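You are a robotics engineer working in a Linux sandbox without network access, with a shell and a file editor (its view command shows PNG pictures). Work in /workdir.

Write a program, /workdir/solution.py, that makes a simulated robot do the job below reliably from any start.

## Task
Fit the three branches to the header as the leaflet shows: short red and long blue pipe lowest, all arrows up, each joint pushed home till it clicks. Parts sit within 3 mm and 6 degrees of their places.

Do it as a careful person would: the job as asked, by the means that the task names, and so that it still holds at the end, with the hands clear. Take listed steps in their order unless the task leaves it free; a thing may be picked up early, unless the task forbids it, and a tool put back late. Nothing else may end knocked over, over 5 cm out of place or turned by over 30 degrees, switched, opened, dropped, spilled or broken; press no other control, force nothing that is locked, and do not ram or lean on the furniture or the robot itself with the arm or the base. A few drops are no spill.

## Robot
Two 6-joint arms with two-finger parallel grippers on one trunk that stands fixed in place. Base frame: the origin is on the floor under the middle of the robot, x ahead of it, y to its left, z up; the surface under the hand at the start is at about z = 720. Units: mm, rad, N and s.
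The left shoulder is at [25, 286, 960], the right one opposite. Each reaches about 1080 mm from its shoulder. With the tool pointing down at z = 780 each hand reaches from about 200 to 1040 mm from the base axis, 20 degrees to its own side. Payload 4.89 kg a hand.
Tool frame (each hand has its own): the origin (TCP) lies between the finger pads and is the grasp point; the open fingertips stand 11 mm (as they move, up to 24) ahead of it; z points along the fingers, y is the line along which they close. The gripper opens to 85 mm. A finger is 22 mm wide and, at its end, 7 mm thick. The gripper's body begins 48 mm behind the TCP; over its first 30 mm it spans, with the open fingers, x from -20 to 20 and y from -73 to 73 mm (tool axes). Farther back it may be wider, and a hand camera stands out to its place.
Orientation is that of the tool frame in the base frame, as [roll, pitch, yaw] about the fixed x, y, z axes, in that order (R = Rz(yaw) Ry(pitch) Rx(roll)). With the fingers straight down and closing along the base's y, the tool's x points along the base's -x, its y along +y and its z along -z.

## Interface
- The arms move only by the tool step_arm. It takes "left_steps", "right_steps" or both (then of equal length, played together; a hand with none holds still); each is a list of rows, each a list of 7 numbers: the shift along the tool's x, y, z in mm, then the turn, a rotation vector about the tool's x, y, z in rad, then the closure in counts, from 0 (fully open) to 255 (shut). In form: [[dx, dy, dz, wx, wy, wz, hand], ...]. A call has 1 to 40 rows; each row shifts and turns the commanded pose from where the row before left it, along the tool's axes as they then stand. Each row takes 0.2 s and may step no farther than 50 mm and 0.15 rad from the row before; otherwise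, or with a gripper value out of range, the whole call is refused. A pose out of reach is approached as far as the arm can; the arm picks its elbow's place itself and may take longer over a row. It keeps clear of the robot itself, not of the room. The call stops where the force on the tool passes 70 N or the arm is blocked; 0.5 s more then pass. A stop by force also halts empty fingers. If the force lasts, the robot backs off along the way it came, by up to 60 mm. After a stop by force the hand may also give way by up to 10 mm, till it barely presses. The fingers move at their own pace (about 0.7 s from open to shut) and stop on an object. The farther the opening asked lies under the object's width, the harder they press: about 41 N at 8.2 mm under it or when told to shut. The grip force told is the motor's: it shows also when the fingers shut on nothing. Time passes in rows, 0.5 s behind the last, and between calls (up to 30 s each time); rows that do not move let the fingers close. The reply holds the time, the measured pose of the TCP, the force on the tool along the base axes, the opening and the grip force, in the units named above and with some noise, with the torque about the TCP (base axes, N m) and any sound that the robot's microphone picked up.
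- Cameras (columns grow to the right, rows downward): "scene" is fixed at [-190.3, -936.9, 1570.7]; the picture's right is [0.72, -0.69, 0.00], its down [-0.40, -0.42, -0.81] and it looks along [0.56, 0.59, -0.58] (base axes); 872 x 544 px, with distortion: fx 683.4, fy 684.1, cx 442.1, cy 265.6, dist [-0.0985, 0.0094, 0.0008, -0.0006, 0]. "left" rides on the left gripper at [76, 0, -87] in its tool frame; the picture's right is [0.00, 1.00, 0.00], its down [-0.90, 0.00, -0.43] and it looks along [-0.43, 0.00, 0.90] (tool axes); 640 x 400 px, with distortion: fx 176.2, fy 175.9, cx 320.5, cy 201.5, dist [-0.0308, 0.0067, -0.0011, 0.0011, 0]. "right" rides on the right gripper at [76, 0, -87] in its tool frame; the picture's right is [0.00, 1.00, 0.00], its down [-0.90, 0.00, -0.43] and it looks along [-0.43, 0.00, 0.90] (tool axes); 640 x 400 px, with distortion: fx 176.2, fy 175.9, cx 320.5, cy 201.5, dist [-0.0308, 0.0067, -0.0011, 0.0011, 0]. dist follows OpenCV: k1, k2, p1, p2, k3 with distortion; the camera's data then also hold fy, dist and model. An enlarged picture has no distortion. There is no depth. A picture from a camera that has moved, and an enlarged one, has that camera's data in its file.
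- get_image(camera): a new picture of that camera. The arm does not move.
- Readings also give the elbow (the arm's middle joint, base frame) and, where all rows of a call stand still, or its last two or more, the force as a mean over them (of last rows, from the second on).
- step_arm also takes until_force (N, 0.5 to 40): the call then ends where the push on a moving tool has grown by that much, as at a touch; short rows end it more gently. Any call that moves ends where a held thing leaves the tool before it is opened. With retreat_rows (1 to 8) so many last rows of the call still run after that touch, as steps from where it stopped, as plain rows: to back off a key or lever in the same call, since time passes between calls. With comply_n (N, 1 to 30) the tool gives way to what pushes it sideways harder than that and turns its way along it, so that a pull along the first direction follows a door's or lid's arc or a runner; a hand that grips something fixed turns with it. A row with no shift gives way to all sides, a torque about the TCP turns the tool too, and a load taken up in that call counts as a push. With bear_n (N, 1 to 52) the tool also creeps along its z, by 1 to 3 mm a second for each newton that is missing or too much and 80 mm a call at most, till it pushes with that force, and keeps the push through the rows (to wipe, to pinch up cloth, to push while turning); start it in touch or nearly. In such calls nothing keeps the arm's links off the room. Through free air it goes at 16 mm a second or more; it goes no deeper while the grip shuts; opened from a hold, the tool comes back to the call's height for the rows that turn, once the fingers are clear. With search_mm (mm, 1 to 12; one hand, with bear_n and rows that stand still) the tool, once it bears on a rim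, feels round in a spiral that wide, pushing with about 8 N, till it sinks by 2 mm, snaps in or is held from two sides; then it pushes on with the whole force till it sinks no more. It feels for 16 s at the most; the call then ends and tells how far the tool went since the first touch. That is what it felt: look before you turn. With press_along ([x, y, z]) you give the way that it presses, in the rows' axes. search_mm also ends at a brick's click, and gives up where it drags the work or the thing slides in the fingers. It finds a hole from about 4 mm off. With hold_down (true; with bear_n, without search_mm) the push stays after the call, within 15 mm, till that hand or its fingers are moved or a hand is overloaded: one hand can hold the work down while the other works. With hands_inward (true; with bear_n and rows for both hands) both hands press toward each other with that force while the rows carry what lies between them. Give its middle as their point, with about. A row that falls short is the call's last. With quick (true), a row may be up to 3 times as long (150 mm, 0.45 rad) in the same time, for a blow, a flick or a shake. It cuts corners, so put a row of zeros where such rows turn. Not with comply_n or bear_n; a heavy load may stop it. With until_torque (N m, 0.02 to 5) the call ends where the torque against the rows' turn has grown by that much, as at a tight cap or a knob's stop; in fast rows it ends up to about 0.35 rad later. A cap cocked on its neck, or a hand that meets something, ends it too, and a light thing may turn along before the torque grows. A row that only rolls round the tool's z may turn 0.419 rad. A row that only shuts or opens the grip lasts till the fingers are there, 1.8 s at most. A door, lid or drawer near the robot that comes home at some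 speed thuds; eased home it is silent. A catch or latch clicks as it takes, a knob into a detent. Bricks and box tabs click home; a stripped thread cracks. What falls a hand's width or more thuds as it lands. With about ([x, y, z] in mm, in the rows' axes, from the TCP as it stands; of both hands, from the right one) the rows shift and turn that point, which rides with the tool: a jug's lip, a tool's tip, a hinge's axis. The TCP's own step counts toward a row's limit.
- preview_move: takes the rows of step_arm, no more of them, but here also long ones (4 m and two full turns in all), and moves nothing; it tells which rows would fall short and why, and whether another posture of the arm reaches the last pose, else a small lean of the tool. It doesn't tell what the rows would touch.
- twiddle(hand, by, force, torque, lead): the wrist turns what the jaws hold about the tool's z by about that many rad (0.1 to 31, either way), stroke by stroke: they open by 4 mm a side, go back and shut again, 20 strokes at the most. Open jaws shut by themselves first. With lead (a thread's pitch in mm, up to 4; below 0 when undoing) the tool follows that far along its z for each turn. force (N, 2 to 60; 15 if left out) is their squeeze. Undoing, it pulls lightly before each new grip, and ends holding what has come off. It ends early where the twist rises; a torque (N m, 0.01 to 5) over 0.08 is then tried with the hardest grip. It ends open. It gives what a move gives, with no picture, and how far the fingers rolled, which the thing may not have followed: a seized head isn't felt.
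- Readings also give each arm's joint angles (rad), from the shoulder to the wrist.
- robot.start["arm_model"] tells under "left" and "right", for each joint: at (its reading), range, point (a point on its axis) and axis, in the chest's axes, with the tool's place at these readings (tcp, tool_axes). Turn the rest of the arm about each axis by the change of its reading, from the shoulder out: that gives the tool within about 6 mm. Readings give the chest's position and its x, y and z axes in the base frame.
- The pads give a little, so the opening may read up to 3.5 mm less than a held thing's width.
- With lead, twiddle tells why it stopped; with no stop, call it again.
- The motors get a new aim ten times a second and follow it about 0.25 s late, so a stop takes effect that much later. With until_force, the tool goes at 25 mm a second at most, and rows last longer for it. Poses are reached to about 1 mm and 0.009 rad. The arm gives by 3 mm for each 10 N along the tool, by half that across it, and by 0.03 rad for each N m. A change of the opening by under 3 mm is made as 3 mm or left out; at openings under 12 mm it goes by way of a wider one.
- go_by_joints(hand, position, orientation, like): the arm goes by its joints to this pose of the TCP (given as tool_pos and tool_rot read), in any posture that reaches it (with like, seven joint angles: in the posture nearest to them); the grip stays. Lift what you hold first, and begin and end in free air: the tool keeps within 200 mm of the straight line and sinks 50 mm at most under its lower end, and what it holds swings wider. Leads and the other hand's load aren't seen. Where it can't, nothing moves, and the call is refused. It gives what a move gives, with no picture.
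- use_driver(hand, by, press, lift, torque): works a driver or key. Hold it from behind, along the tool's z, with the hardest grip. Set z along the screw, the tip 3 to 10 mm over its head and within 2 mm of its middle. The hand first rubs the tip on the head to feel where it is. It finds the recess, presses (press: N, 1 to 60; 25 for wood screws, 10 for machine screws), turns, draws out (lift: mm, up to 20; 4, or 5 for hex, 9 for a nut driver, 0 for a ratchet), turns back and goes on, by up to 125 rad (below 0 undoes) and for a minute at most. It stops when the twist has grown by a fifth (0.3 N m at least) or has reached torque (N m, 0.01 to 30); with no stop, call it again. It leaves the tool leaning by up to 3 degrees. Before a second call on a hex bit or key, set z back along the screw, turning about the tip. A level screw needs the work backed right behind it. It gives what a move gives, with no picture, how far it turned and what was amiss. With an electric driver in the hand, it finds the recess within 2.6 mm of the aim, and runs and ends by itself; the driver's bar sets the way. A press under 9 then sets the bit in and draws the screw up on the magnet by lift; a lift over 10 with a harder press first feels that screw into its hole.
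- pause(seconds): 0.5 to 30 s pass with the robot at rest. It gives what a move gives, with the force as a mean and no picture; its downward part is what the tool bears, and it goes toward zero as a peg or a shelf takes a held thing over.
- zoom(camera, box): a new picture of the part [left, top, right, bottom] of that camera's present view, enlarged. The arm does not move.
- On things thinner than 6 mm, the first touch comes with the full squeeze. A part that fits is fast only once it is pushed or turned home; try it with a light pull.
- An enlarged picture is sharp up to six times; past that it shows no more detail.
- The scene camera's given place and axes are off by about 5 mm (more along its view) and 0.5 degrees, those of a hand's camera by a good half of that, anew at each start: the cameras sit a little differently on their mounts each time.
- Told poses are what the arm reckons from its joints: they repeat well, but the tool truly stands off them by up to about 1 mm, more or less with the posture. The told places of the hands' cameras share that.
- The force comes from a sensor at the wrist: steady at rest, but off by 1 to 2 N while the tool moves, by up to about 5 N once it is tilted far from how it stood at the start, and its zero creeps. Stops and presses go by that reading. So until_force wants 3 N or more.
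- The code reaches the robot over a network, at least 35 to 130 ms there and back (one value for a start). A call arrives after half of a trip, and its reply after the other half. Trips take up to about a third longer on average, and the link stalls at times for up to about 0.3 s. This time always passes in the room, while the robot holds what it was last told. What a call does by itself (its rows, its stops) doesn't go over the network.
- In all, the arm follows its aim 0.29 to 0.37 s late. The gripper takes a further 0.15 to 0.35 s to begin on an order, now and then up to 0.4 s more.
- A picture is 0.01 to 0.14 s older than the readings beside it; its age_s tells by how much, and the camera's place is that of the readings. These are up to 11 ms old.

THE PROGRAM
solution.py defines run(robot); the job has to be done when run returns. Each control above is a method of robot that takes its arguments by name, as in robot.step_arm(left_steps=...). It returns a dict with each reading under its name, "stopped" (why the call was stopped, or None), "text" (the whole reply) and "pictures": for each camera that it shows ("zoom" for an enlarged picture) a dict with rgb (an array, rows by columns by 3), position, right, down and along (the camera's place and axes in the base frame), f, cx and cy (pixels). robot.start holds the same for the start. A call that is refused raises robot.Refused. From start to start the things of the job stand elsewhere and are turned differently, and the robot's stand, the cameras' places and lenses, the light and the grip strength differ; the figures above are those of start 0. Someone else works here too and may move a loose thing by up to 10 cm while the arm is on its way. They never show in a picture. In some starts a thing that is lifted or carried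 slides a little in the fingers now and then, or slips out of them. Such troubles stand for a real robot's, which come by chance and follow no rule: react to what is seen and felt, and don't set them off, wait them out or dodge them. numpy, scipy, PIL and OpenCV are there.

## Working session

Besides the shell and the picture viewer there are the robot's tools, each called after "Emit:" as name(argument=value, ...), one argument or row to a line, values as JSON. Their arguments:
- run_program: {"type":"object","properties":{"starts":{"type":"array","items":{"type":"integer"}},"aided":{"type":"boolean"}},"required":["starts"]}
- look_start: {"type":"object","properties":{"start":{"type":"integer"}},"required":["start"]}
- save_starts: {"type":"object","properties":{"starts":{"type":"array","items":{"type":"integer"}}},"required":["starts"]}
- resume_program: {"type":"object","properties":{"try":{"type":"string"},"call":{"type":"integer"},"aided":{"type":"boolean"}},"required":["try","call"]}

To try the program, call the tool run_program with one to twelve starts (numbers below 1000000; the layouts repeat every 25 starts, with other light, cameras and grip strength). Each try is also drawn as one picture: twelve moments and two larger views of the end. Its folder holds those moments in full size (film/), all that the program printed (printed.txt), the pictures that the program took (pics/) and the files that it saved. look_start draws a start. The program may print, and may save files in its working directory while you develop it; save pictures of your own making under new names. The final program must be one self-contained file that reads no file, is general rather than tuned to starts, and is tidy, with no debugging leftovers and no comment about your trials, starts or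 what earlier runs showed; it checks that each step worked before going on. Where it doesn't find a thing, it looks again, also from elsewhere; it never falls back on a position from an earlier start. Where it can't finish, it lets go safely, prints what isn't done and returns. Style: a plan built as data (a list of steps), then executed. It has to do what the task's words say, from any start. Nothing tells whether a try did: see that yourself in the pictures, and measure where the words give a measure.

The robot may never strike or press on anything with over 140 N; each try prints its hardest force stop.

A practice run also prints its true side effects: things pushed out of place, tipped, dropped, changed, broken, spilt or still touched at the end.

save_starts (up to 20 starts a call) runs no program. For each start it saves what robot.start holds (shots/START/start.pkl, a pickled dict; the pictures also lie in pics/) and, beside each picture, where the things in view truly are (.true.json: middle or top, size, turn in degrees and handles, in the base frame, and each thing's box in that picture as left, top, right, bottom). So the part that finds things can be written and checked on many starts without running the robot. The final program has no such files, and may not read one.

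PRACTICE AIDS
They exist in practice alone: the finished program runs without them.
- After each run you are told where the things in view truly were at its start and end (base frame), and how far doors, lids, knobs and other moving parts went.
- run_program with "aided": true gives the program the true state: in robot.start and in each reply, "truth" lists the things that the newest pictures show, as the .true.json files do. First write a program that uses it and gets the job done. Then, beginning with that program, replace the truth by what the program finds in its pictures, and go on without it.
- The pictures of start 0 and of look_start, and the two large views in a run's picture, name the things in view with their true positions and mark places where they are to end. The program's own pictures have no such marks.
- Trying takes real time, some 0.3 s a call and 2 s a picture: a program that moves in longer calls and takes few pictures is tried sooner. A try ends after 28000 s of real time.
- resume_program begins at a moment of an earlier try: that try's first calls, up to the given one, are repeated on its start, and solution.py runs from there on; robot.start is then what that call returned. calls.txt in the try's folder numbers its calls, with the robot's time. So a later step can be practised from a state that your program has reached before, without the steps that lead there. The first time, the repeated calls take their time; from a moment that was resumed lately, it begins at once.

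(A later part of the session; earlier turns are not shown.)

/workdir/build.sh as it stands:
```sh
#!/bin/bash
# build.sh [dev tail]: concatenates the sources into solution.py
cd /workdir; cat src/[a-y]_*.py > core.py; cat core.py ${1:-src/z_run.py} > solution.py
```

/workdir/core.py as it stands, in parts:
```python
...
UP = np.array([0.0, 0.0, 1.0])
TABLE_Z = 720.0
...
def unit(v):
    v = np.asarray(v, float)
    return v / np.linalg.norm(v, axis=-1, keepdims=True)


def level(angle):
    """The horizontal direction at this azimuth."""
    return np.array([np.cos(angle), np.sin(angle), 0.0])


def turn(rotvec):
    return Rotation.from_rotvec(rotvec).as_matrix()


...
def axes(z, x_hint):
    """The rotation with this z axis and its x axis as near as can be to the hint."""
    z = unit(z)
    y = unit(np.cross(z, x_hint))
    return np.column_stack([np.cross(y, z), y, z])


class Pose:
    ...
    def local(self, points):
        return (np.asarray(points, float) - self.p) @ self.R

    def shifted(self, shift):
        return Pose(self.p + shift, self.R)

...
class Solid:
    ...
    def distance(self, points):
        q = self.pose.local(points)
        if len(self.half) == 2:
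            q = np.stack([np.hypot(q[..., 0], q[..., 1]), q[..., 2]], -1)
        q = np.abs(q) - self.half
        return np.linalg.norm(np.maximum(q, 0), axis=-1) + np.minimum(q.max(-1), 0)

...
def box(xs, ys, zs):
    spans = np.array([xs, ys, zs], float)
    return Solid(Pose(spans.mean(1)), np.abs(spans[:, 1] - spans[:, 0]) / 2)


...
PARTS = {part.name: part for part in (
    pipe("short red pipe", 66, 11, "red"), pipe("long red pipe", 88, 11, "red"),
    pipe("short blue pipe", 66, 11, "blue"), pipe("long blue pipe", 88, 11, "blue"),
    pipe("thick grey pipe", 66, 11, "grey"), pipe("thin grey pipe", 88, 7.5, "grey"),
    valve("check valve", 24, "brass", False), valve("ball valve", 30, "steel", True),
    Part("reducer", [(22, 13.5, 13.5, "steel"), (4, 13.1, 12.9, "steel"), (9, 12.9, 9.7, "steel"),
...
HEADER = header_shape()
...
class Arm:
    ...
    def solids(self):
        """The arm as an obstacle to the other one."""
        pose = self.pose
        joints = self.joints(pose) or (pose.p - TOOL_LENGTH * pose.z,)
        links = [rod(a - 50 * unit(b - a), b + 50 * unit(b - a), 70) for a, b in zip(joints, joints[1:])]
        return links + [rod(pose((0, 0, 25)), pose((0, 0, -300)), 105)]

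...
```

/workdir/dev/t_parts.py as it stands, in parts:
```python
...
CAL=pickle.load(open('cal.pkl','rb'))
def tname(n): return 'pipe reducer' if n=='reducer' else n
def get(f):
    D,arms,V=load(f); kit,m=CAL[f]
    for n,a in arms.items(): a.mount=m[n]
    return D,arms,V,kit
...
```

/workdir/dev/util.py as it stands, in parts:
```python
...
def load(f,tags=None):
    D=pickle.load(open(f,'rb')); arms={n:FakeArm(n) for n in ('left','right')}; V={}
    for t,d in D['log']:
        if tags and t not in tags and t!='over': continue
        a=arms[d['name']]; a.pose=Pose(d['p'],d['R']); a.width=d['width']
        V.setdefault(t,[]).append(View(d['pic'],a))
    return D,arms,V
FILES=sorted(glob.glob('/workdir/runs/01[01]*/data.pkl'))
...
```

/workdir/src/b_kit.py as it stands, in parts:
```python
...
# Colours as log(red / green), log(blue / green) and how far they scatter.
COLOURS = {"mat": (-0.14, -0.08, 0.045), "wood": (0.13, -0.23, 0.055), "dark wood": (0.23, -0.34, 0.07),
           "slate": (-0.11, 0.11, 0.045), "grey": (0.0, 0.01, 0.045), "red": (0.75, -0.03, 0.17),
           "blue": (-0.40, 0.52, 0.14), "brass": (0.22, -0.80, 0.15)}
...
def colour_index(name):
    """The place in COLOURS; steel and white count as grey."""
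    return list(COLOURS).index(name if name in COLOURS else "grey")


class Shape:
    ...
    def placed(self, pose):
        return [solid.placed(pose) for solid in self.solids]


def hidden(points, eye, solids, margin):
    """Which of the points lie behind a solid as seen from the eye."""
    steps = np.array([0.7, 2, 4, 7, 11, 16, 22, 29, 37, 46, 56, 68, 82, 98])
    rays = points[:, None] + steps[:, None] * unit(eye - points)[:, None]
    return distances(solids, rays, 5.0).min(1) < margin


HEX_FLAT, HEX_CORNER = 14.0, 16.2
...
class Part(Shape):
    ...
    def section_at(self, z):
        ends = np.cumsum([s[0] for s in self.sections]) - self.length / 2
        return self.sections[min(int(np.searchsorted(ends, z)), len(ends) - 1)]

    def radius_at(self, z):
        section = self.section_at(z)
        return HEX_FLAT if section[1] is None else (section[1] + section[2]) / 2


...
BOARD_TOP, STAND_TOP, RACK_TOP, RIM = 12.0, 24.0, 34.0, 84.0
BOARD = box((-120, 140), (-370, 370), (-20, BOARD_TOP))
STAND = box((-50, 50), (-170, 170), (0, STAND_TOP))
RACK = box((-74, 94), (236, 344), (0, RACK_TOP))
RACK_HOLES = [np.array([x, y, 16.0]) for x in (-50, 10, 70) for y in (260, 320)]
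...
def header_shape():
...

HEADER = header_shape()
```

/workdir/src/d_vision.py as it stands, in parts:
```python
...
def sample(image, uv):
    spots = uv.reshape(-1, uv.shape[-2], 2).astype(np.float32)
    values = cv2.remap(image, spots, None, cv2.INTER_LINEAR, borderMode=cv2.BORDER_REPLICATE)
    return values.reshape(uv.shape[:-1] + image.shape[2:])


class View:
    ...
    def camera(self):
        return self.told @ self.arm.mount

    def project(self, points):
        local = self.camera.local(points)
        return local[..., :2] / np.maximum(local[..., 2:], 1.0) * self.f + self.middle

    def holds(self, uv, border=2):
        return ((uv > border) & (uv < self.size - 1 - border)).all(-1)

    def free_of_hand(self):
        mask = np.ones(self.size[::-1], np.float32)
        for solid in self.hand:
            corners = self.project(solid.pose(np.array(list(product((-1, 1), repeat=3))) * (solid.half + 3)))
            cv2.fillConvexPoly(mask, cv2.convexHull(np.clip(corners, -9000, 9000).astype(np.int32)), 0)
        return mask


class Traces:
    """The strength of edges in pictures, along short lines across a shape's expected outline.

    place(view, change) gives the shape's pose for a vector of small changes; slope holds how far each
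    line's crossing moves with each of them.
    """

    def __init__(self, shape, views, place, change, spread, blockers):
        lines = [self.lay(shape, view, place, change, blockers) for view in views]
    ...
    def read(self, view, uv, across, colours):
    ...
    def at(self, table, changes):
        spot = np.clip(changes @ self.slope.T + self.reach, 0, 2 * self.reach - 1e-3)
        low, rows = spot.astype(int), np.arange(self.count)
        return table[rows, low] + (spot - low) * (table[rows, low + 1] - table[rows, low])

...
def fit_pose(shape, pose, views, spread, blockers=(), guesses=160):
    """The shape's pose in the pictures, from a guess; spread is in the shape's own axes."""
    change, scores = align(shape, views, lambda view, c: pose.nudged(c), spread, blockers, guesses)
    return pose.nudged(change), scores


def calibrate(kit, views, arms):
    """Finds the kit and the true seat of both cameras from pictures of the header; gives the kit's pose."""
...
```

View /workdir/v/a.png

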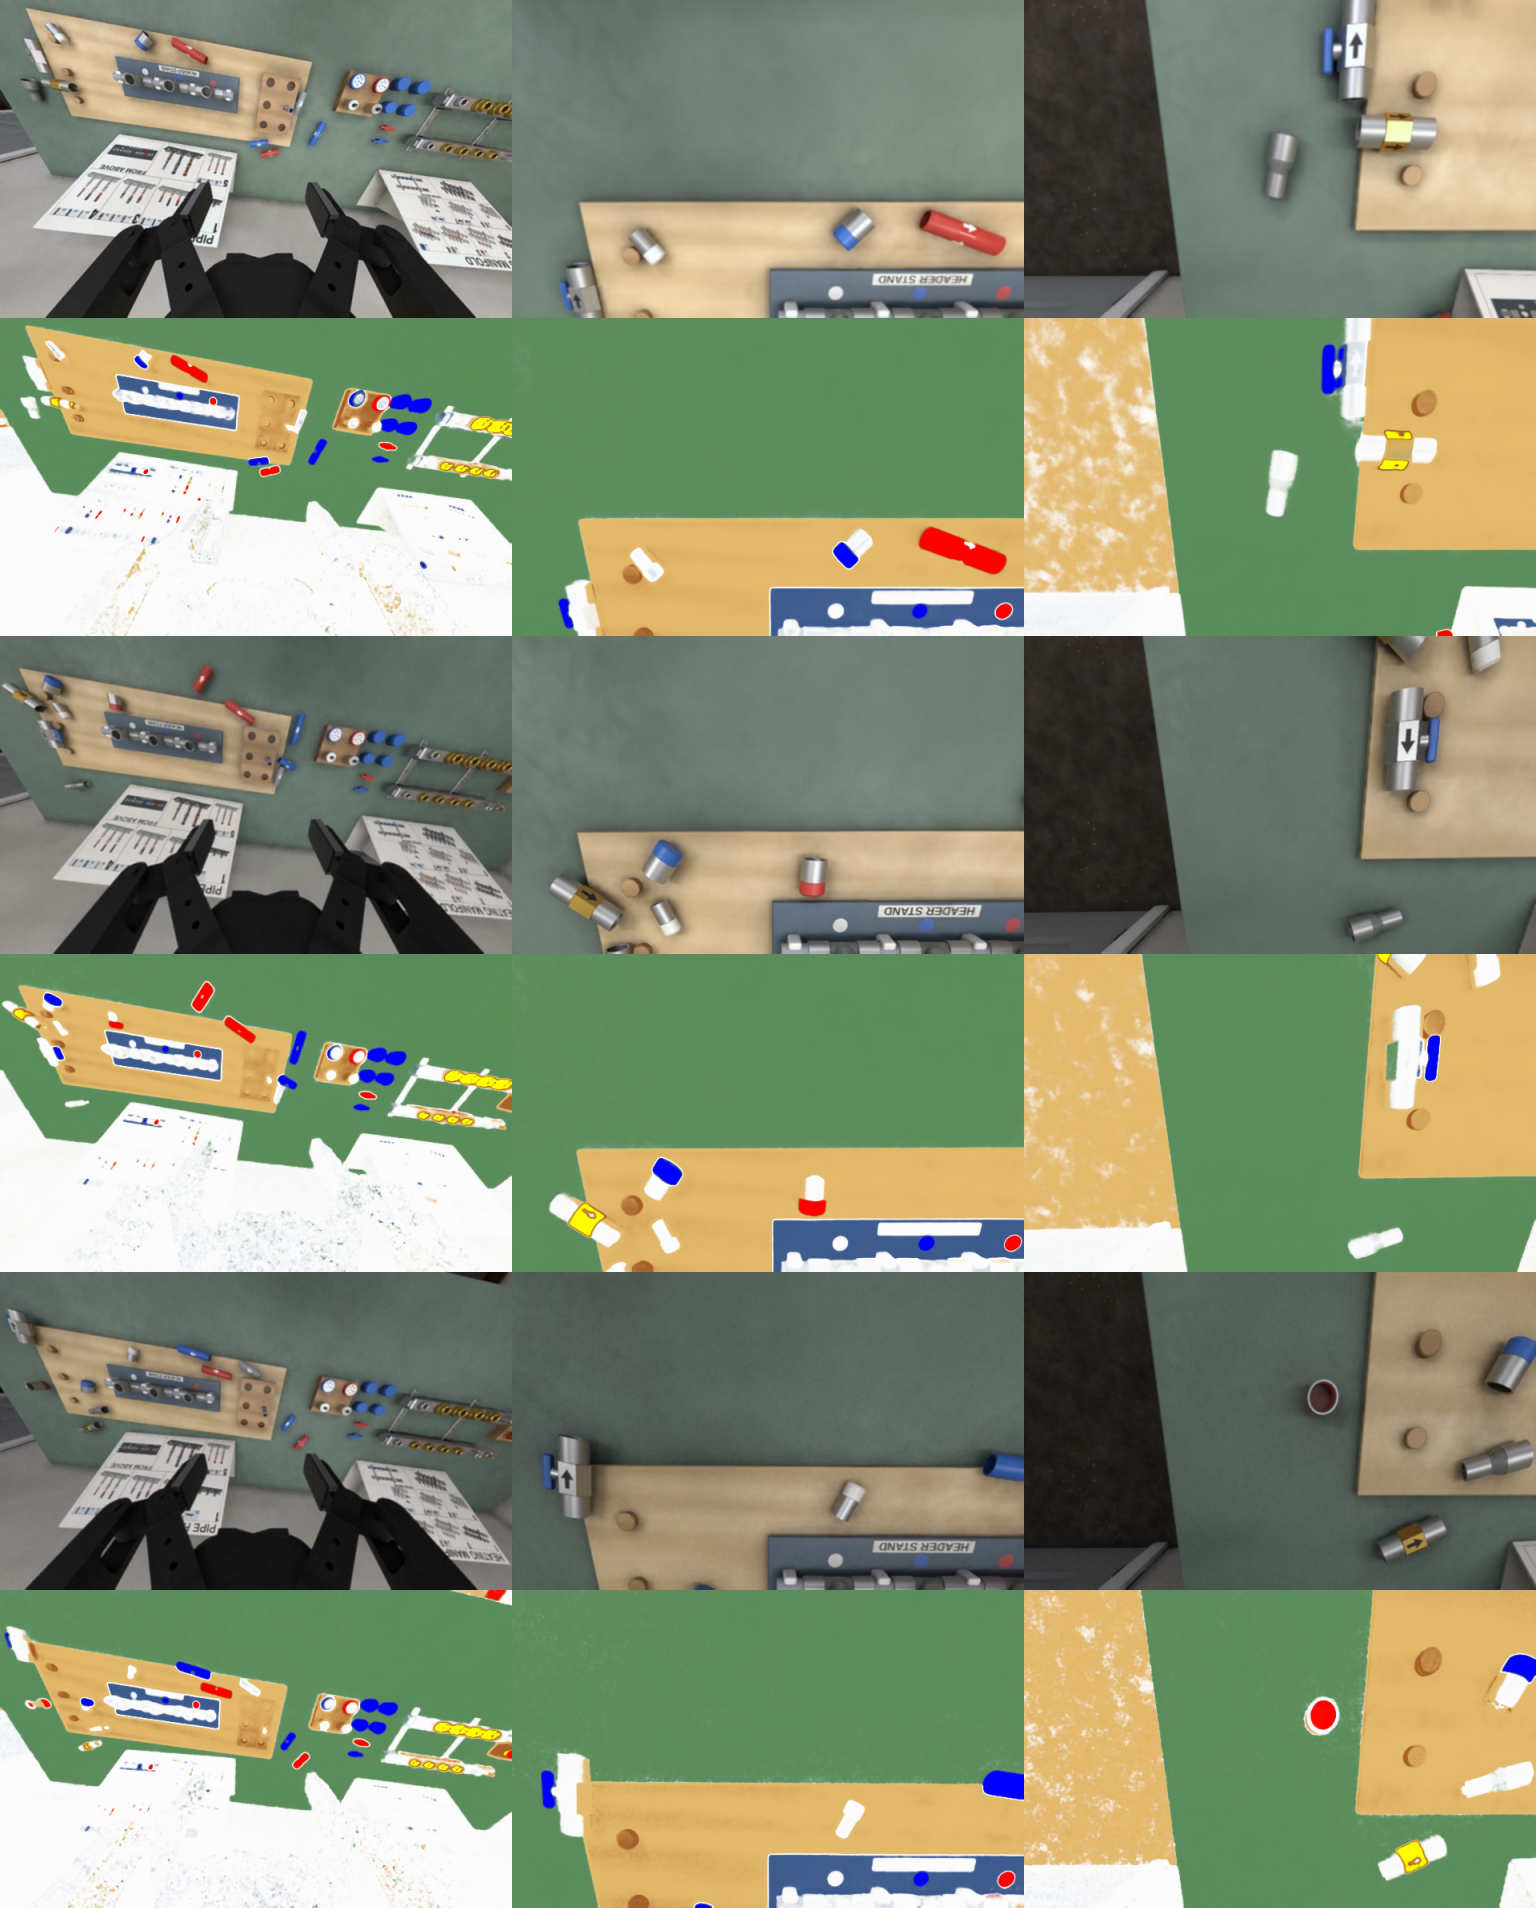

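```bash
cd /workdir && python3 - <<'E'
s=open('src/d_vision.py').read()
a=s.index("    def free_of_hand(self):"); b=s.index("class Traces:")
s=s[:a]+'''    def free_of(self, solids):
        """A mask of the pixels in which neither the hand nor one of the solids shows."""
        mask = np.ones(self.size[::-1], np.float32)
        for solid in self.hand + solids:
            half = np.insert(solid.half, 0, solid.half[0])[-3:] + 2
            corners = solid.pose(np.array(list(product((-1, 1), repeat=3))) * half)
            if self.camera.local(corners)[:, 2].max() > 0:
                pixels = np.clip(self.project(corners), -30000, 30000).astype(np.int32)
                cv2.fillConvexPoly(mask, cv2.convexHull(pixels), 0)
        return mask


'''+s[b:]
open('src/d_vision.py','w').write(s)
s=open('src/b_kit.py').read()
s=s.replace('''HEADER = header_shape()
''','''HEADER = header_shape()
LEAFLET_WIDTH, LEAFLET_DEPTH, LEAFLET_HEIGHT = 420.0, 193.0, 265.0


def ground(points):
    """The height of the table or the kit's flat pieces under these points of the kit's frame."""
    height = np.zeros(points.shape[:-1])
    for solid in (BOARD, STAND, RACK):
        height[(np.abs(points - solid.pose.p) < solid.half)[..., :2].all(-1)] = solid.pose.p[2] + solid.half[2]
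    return height


def leaflet_solid(foot):
    """The leaning card, from the pose of the middle of its front edge."""
    lean = Pose(R=turn([0, np.arctan2(LEAFLET_DEPTH, LEAFLET_HEIGHT), 0]))
    span = LEAFLET_WIDTH / 2 + 8
    return box((-3, 140), (-span, span), (-5, np.hypot(LEAFLET_DEPTH, LEAFLET_HEIGHT) + 5)).placed(foot @ lean)
''')
open('src/b_kit.py','w').write(s)
E
cat > src/e_find.py <<'E'

# ---------------------------------------------------------------- finding things

def patch(xs, ys, spacing):
    """A grid of points in a level rectangle."""
    x, y = (np.linspace(a, b, int(abs(b - a) / spacing) + 1) for a, b in (xs, ys))
    return np.stack(np.meshgrid(x, y, [0.0], indexing="ij"), -1)[:, :, 0]


class Chart:
    """The colours on the table as seen from above, merged from pictures."""

    def __init__(self, frame, xs, ys, step, views, height, blockers=()):
        self.frame, self.step = frame, step
        self.cells = patch(xs, (ys[0], ys[0] + (ys[1] - ys[0]) // step * step), step)
        self.cells[..., 0] = xs[0] + step * np.arange(len(self.cells))[:, None]
        self.cells[..., 2] = height(self.cells)
        points = frame(self.cells)
        total, weights = 0, 0
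        for view in views:
            rays = view.camera.p - points
            reach = np.linalg.norm(rays, axis=-1)
            uv = view.project(points)
            weight = (rays[..., 2] / reach) ** 8 * (view.f / reach) ** 4 * view.holds(uv)
            weight = (weight * sample(view.free_of(list(blockers)), uv)).astype(np.float32)
            total, weights = total + weight[..., None] * sample(view.shares, uv), weights + weight
        self.seen = weights > 1e-6
        self.shares = total / (weights[..., None] + 1e-9)

    def layer(self, *colours):
        return self.shares[..., [colour_index(c) for c in colours]].sum(-1)

    def matches(self, stencil, angles, count, apart):
        """The best places for a stencil of (points, colours, weight); gives (score, pose) pairs."""
        reach = int(max(np.linalg.norm(points, axis=-1).max() for points, _, _ in stencil) / self.step) + 1
        layers = {colours: self.layer(*colours) for _, colours, _ in stencil}
        scores = []
        for angle in angles:
            kernels = {colours: np.zeros((2 * reach + 1,) * 2, np.float32) for colours in layers}
            for points, colours, weight in stencil:
                spots = np.round(points.reshape(-1, 3) @ turn(angle * UP).T / self.step).astype(int) + reach
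                np.add.at(kernels[colours], (spots[:, 0], spots[:, 1]), weight / len(spots))
            scores.append(sum(cv2.filter2D(layers[c], -1, kernels[c], borderType=cv2.BORDER_CONSTANT)
                              for c in layers))
        best, which = np.max(scores, 0), np.argmax(scores, 0)
        found = []
        for _ in range(count):
            cell = np.unravel_index(best.argmax(), best.shape)
            found.append((float(best[cell]), self.frame @ Pose(self.cells[cell], turn(angles[which[cell]] * UP))))
            best[np.linalg.norm((self.cells - self.cells[cell])[..., :2], axis=-1) < apart] = -1
        return found


def find_kit(views):
    """The kit's rough pose, or None."""
    table = Pose(TABLE_Z * UP)
    chart = Chart(table, (200, 1100), (-800, 800), 4, views, lambda cells: BOARD_TOP)
    cells = patch((-150, 170), (-400, 400), 4).reshape(-1, 3) + 5 * UP
    board, stand = BOARD.distance(cells * (1, 1, 0) - 4 * UP), STAND.distance(cells + 7 * UP)
    wood = ("wood", "dark wood")
    stencil = [(cells[(board < 0) & (stand > 10)], wood, 0.7), (cells[stand < -4], ("slate", "grey"), 0.3),
               (cells[(board > 0) & (board < 25)], wood, -0.5)]
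    score, pose = chart.matches(stencil, np.radians(np.arange(-30, 31)), 1, 0)[0]
    return pose.shifted(-BOARD_TOP * UP) if score > 0.6 else None


def find_leaflets(kit, views):
    """The cards that stand behind the board, as solids."""
    chart = Chart(kit, (60, 400), (-900, 1100), 4, views, lambda cells: 3.0)
    half = LEAFLET_WIDTH / 2
    stencil = [(patch((2, 14), (-half, half), 4), ("grey",), 1.0),
               (patch((-14, -2), (-half, half), 4), ("mat",), 0.6)]
    stencil += [(patch((2, 14), (side * half, side * (half + 40)), 4), ("mat",), 0.2) for side in (1, -1)]
    found = chart.matches(stencil, np.radians(np.arange(-10, 10.5)), 2, LEAFLET_WIDTH)
    return [leaflet_solid(pose.shifted(-3 * UP)) for score, pose in found if score > 1.25]


def part_stencil(part):
    """The part as it looks from above when it lies along x."""
    stencil, start = [], -part.length / 2
    colours = {section[3] for section in part.sections}
    for colour in colours:
        points = [patch((z, z), (-0.6 * part.radius_at(z), 0.6 * part.radius_at(z)), 2).reshape(-1, 3)
                  for z in np.arange(start + 1, -start, 2) if part.section_at(z)[3] == colour]
        stencil.append((np.vstack(points), (colour,), 1 / len(colours)))
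    for end in (1, -1):
        colour, radius = part.section_at(end * -start)[3], part.radius_at(end * -start)
        stencil.append((patch((end * (3 - start), end * (9 - start)), (-radius / 2, radius / 2), 2), (colour,), -0.25))
        for side in (1, -1):
            flank = patch((0, end * -start), (side * (radius + 3), side * (radius + 7)), 2)
            stencil.append((flank, (colour,), -0.15))
    return stencil


def guesses_for(part, chart, kit):
    """Poses in which the part may lie or stand."""
    lying = Pose(R=axes((1, 0, 0), UP))
    found = chart.matches(part_stencil(part), np.radians(np.arange(0, 360, 10)), 4, 18)
    guesses = [(pose @ lying).shifted((part.radius - AXIS_HEIGHT) * UP) for score, pose in found if score > 0.2]
    if part.length < 60:
        cells = patch((-24, 24), (-24, 24), 2).reshape(-1, 3)
        off = np.linalg.norm(cells, axis=1) - part.radius
        colours = tuple({section[3] for section in part.sections} | {"grey"})
        stencil = [(cells[off < 0], colours, 1.0), (cells[(off > 4) & (off < 10)], colours, -1.0)]
        guesses += [pose.shifted((part.length / 2 - AXIS_HEIGHT) * UP)
                    for score, pose in chart.matches(stencil, [0.0], 2, 18) if score > 0.55]
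    if part.radius < 10:
        guesses += [kit @ Pose(hole + UP * part.length / 2) for hole in RACK_HOLES]
    return guesses


AXIS_HEIGHT = 13.0
FLIP = Pose(R=np.diag([1.0, -1.0, -1.0]))


def likeness(part, pose, views, blockers=()):
    """How well the pictures show the part's colours where it would be, from 0 to 1."""
    points, normals, colours = part.coat
    sums, counts = np.zeros((2, len(COLOURS)))
    for view in views:
        eye = pose.local(view.camera.p)
        uv = view.project(pose(points))
        keep = ((unit(eye - points) * normals).sum(1) > 0.55) & view.holds(uv)
        keep[keep] = ~hidden(pose(points[keep]), view.camera.p, list(blockers) + view.hand, 0.0)
        if keep.any():
            np.add.at(sums, colours[keep], sample(view.shares, uv[keep])[np.arange(keep.sum()), colours[keep]])
            np.add.at(counts, colours[keep], 1)
    return float(np.mean(sums[counts > 3] / counts[counts > 3])) if (counts > 3).any() else 0.5


def arrow_up(part, pose, views):
    """How much better the printed arrows match pointing up the part's z than down it, from -1 to 1."""
    z, arc = np.meshgrid(np.arange(-10, 10.1, 0.5), np.arange(-6, 6.1, 0.5), indexing="ij")
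    head, shaft, tip = (4.7, 1.7, 8.7) if part.hexagon else (5.5, 2.0, 8.0)
    arrow = (np.abs(arc) < np.where(z > 0, head * (1 - z / tip), shaft * (z > -tip))).astype(np.float32)
    arrow = cv2.GaussianBlur(arrow, (0, 0), 1) * (1 if part.arrow == "white" else -1)
    arrow -= arrow.mean(0)
    best = np.zeros(2)
    for view, angle in product(views, np.radians(np.arange(30, 390, 60 if part.hexagon else 5))):
        normal = level(angle)
        if normal @ unit(pose.local(view.camera.p)) < 0.3:
            continue
        if part.hexagon:
            points = HEX_FLAT * normal + arc[..., None] * np.cross(UP, normal)
        else:
            around = angle + arc / part.radius
            points = part.radius * np.stack([np.cos(around), np.sin(around), 0 * z], -1)
        uv = view.project(pose(points + z[..., None] * UP))
        if view.holds(uv).all():
            shade = np.log(sample(view.rgb, uv)[..., 1] + 20)
            shade -= shade.mean(0)
            scale = np.linalg.norm(arrow) * np.sqrt((shade ** 2).sum() + shade.size * 0.02 ** 2)
            best = np.maximum(best, [(shade * arrow).sum() / scale, (shade * arrow[::-1]).sum() / scale])
    return best


def examine(part, guess, views, blockers=(), slack=1.0):
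    """Fits the part to the pictures near the guess, whichever way round it lies; gives (score, pose)."""
    spins = np.arange(0, 2 * np.pi, np.pi / 6) if part.handle else (0, np.pi / 6) if part.hexagon else (0,)
    starts = [guess @ Pose(R=turn(spin * UP)) for spin in spins]
    if not part.arrow:
        starts += [start @ FLIP for start in starts]
    starts.sort(key=lambda start: -likeness(part, start, views, blockers))
    spread = np.array([3, 3, 3, 0.1, 0.1, 0.15 if part.hexagon else 1e-4]) * slack
    results = []
    for start in starts[:3]:
        pose, scores = fit_pose(part, start, views, spread, blockers, 80)
        if part.handle:
            turned = [pose @ Pose(R=turn(k * np.pi / 3 * UP)) for k in range(6)]
            pose = max(turned, key=lambda p: likeness(part, p, views, blockers))
        colour = likeness(part, pose, views, blockers)
        results.append((scores.max() * 0.5 + scores.mean() * 0.5) * min(1.0, 0.2 + colour))
        results[-1] = (results[-1], pose)
    return max(results, key=lambda result: result[0])
E
./build.sh; cd dev; cat > t_find.py <<'E'
from t_parts import *
PO=pickle.load(open('poses.pkl','rb'))
out={}
for f in FILES:
    D,arms,V=load(f,['cal']); kit,m=CAL[f]
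    t=time.time(); k=find_kit(V['over']); t1=time.time()-t
    k2,sc=calibrate(k,V['cal'],list(arms.values()))
    L=find_leaflets(k2,V['over'])
    print(f[-16:-9],k.p-kit.p,k.x,round(t1,1),k2.p-kit.p,sc.min().round(2),[(kit.local(l.pose((-68.5,0,-164))).round(),l.pose.y[0].round(2)) for l in L])
E
python3 t_find.py
```

```text
start25 [ 1.89  0.05 -0.24] [1. 0. 0.] 0.7 [0. 0. 0.] 0.61 [(array([196.,  -8.,  -0.]), np.float64(-0.02)), (array([180., 888.,  -0.]), np.float64(-0.02))]
start26 [ 1.94 -3.87  0.09] [1.   0.02 0.  ] 0.6 [ 0. -0. -0.] 0.71 [(array([188., -28.,  -0.]), np.float64(0.03)), (array([184., 888.,  -0.]), np.float64(-0.02))]
start27 [-2.02 -2.57 -0.06] [1. 0. 0.] 0.7 [-0. -0. -0.] 0.7 [(array([168.,  76.,  -0.]), np.float64(0.02)), (array([184., 888.,  -0.]), np.float64(-0.02))]
start28 [ 2.06 -6.07 -0.16] [1. 0. 0.] 0.7 [-0. -0.  0.] 0.65 [(array([168.,  24.,  -0.]), np.float64(0.04)), (array([184., 888.,  -0.]), np.float64(-0.02))]
start29 [ 0.09 -4.78  0.08] [1. 0. 0.] 0.7 [-0. -0. -0.] 0.73 [(array([168., -52.,  -0.]), np.float64(-0.02)), (array([184., 888.,  -0.]), np.float64(-0.02))]
start30 [-2.01  2.17  0.17] [1. 0. 0.] 0.7 [-0. -0.  0.] 0.64 [(array([184.,  24.,  -0.]), np.float64(-0.03)), (array([184., 888.,  -0.]), np.float64(-0.02))]
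start31 [ 3.22  1.89 -0.08] [1. 0. 0.] 0.7 [-0. -0. -0.] 0.7 [(array([188.,  44.,  -0.]), np.float64(0.03)), (array([180., 888.,  -0.]), np.float64(-0.02))]
start32 [ 1.64 -4.48 -0.2 ] [1. 0. 0.] 0.7 [ 0.  0. -0.] 0.72 [(array([ 176., -108.,   -0.]), np.float64(0.02)), (array([184., 888.,  -0.]), np.float64(-0.02))]
start33 [ 3.04  1.69 -1.06] [1. 0. 0.] 0.7 [0. 0. 0.] 0.67 [(array([176., -12.,  -0.]), np.float64(-0.03)), (array([180., 892.,  -0.]), np.float64(0.02))]
start34 [ 4.04  1.07 -0.61] [1. 0. 0.] 0.7 [-0. -0.  0.] 0.7 [(array([184.,  -4.,  -0.]), np.float64(-0.02)), (array([184., 888.,  -0.]), np.float64(-0.02))]
start35 [ 1.1  -2.01  0.02] [1. 0. 0.] 0.7 [0. 0. 0.] 0.67 [(array([176.,  24.,  -0.]), np.float64(-0.05)), (array([180., 892.,  -0.]), np.float64(0.02))]
start36 [-2.48  2.15  0.29] [1. 0. 0.] 0.7 [-0.  0.  0.] 0.64 [(array([180., 888.,  -0.]), np.float64(-0.02)), (array([160.,   4.,  -0.]), np.float64(0.02))]
```

```bash
cd /workdir/dev; cat > t_det.py <<'E'
from t_parts import *
out={}
for f in FILES[int(sys.argv[1]):int(sys.argv[2])]:
    D,arms,V,kit=get(f); t0=time.time()
    L=find_leaflets(kit,V['over']); fixed=L+HEADER.placed(kit)
    chart=Chart(kit,(-300,300),(-580,580),2,V['survey'],lambda c:ground(c)+AXIS_HEIGHT,fixed)
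    print(f[-16:-9],round(time.time()-t0,1))
    for n,part in PARTS.items():
        t=D['truth'][tname(n)]; res=[]
        for g in guesses_for(part,chart,kit):
            vs=[v for v in V['survey'] if v.holds(v.project(g.p),25)]
            vs=sorted(vs,key=lambda v:-unit(v.camera.p-g.p)[2])[:2]
            if not vs: continue
            sc,p=examine(part,g,vs,[RACK.placed(kit)]+fixed)
            res.append((sc,np.linalg.norm(p.p+(6.3*p.x if part.handle else 0)-t['centre']),p))
        res.sort(key=lambda r:-r[0])
        good=[r for r in res if r[1]<7]; bad=[r for r in res if r[1]>=7]
        g=good[0][0] if good else 0; b=bad[0][0] if bad else 0
        if g<b+0.12 or g<0.4: print('   ',n,'good %.2f bad %.2f'%(g,b),kit.local(t['centre']).round(),kit.local(bad[0][2].p).round() if bad else '')
    print('  time',round(time.time()-t0,1),flush=True)
E
python3 t_det.py 0 6 > o1.txt & python3 t_det.py 6 12 > o2.txt; wait; cat o1.txt o2.txt
```

```text
start25 0.3
    short blue pipe good 0.91 bad 0.80 [-88.  15.  23.] [-104.  337.   22.]
    thin grey pipe good 0.49 bad 0.47 [  9. 320.  60.] [  -7. -308.   16.]
    white stop end good 0.76 bad 0.67 [-170. -241.   10.] [  66. -290.   24.]
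  time 11.4
start26 0.3
    short blue pipe good 0.92 bad 0.83 [140. 256.  23.] [ 69. 456.   8.]
    thin grey pipe good 0.51 bad 0.62 [ 11. 320.  60.] [-18. 365.  22.]
    ball valve good 0.64 bad 0.60 [ -17. -390.   14.] [-13. 358.  20.]
    reducer good 0.45 bad 0.54 [  76. -452.   13.] [ -4. 359.  20.]
    red stop end good 0.00 bad 0.37 [ 253. -261.   14.] [168. 317.   8.]
  time 9.8
start27 0.3
    short red pipe good 0.91 bad 0.81 [109. 348.  23.] [-80. 185.  20.]
    short blue pipe good 0.96 bad 0.87 [-117.   83.   23.] [122. 216.  20.]
    thin grey pipe good 0.53 bad 0.57 [ 10. 319.  60.] [-42. -11.  30.]
    white stop end good 0.72 bad 0.65 [-102.  -30.   22.] [ 103. -273.   28.]
  time 10.8
start28 0.3
    short red pipe good 0.87 bad 0.77 [125. 292.  23.] [-100.  223.   21.]
    thin grey pipe good 0.52 bad 0.46 [ 10. 320.  60.] [ 164. -272.    3.]
  time 11.9
start29 0.3
    short blue pipe good 0.86 bad 0.81 [127. 243.  23.] [139. 326.  23.]
    thin grey pipe good 0.52 bad 0.58 [ 10. 319.  60.] [-42. -11.  29.]
  time 10.7
start30 0.3
    short blue pipe good 0.85 bad 0.86 [124. 267.  23.] [ 62. 443.   8.]
    thin grey pipe good 0.53 bad 0.45 [ 10. 320.  60.] [-96. 273.  23.]
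    reducer good 0.64 bad 0.58 [-101. -325.   25.] [  75. -349.   30.]
    white stop end good 0.72 bad 0.63 [ -89. -284.   22.] [-45.  38.  31.]
  time 10.9
start31 0.3
    short blue pipe good 0.93 bad 0.82 [ 20. 389.  18.] [-96. 398.  12.]
    thin grey pipe good 0.50 bad 0.56 [ 10. 320.  60.] [-39.   8.  21.]
    reducer good 0.55 bad 0.68 [ 209. -348.   13.] [  46. -338.   31.]
  time 11.7
start32 0.3
    short red pipe good 0.89 bad 0.82 [ 66. 384.  11.] [-93. 360.  24.]
    thin grey pipe good 0.48 bad 0.56 [ 10. 320.  60.] [-41. -11.  29.]
    reducer good 0.45 bad 0.56 [ -32. -447.   13.] [ -92. -263.   26.]
  time 10.7
start33 0.3
    short red pipe good 0.89 bad 0.82 [119. 404.  10.] [-87.   7.  25.]
    short blue pipe good 0.84 bad 0.81 [-81. 382.  19.] [140. 285.  22.]
    thick grey pipe good 0.50 bad 0.53 [-26. 206.  22.] [  80. -232.   29.]
    thin grey pipe good 0.50 bad 0.51 [  9. 320.  59.] [-41. -10.  27.]
    reducer good 0.65 bad 0.63 [ 101. -409.   12.] [  76. -218.   30.]
  time 10.9
start34 0.3
    short red pipe good 0.96 bad 0.98 [161. 208.  17.] [-211.  385.    8.]
    thick grey pipe good 0.63 bad 0.58 [-99. 222.  22.] [-42. -24.  26.]
    thin grey pipe good 0.49 bad 0.58 [ 11. 319.  59.] [-42. -10.  31.]
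  time 11.5
start35 0.3
    short blue pipe good 0.93 bad 0.91 [ 59. 419.  11.] [-116.  105.   22.]
    long blue pipe good 0.00 bad 1.02 [-119.   94.   23.] [-117.   93.   15.]
    thick grey pipe good 0.61 bad 0.62 [-99. 258.  23.] [-43. -24.  23.]
    thin grey pipe good 0.49 bad 0.61 [ 10. 320.  60.] [-39.   9.  21.]
    red stop end good 0.00 bad 0.32 [  50. -413.   18.] [149. 484.  10.]
  time 10.8
start36 0.3
    short red pipe good 0.75 bad 0.84 [-105.  253.   23.] [-118.  349.   22.]
    long blue pipe good 0.75 bad 0.69 [125. 307.  23.] [-88. 217.  25.]
    thin grey pipe good 0.50 bad 0.59 [ 10. 320.  60.] [-147. -137.   11.]
    reducer good 0.65 bad 0.58 [ 128. -299.   25.] [-147. -154.   10.]
    white stop end good 0.78 bad 0.72 [ -27. -284.   22.] [-153. -162.   12.]
  time 10.9
```

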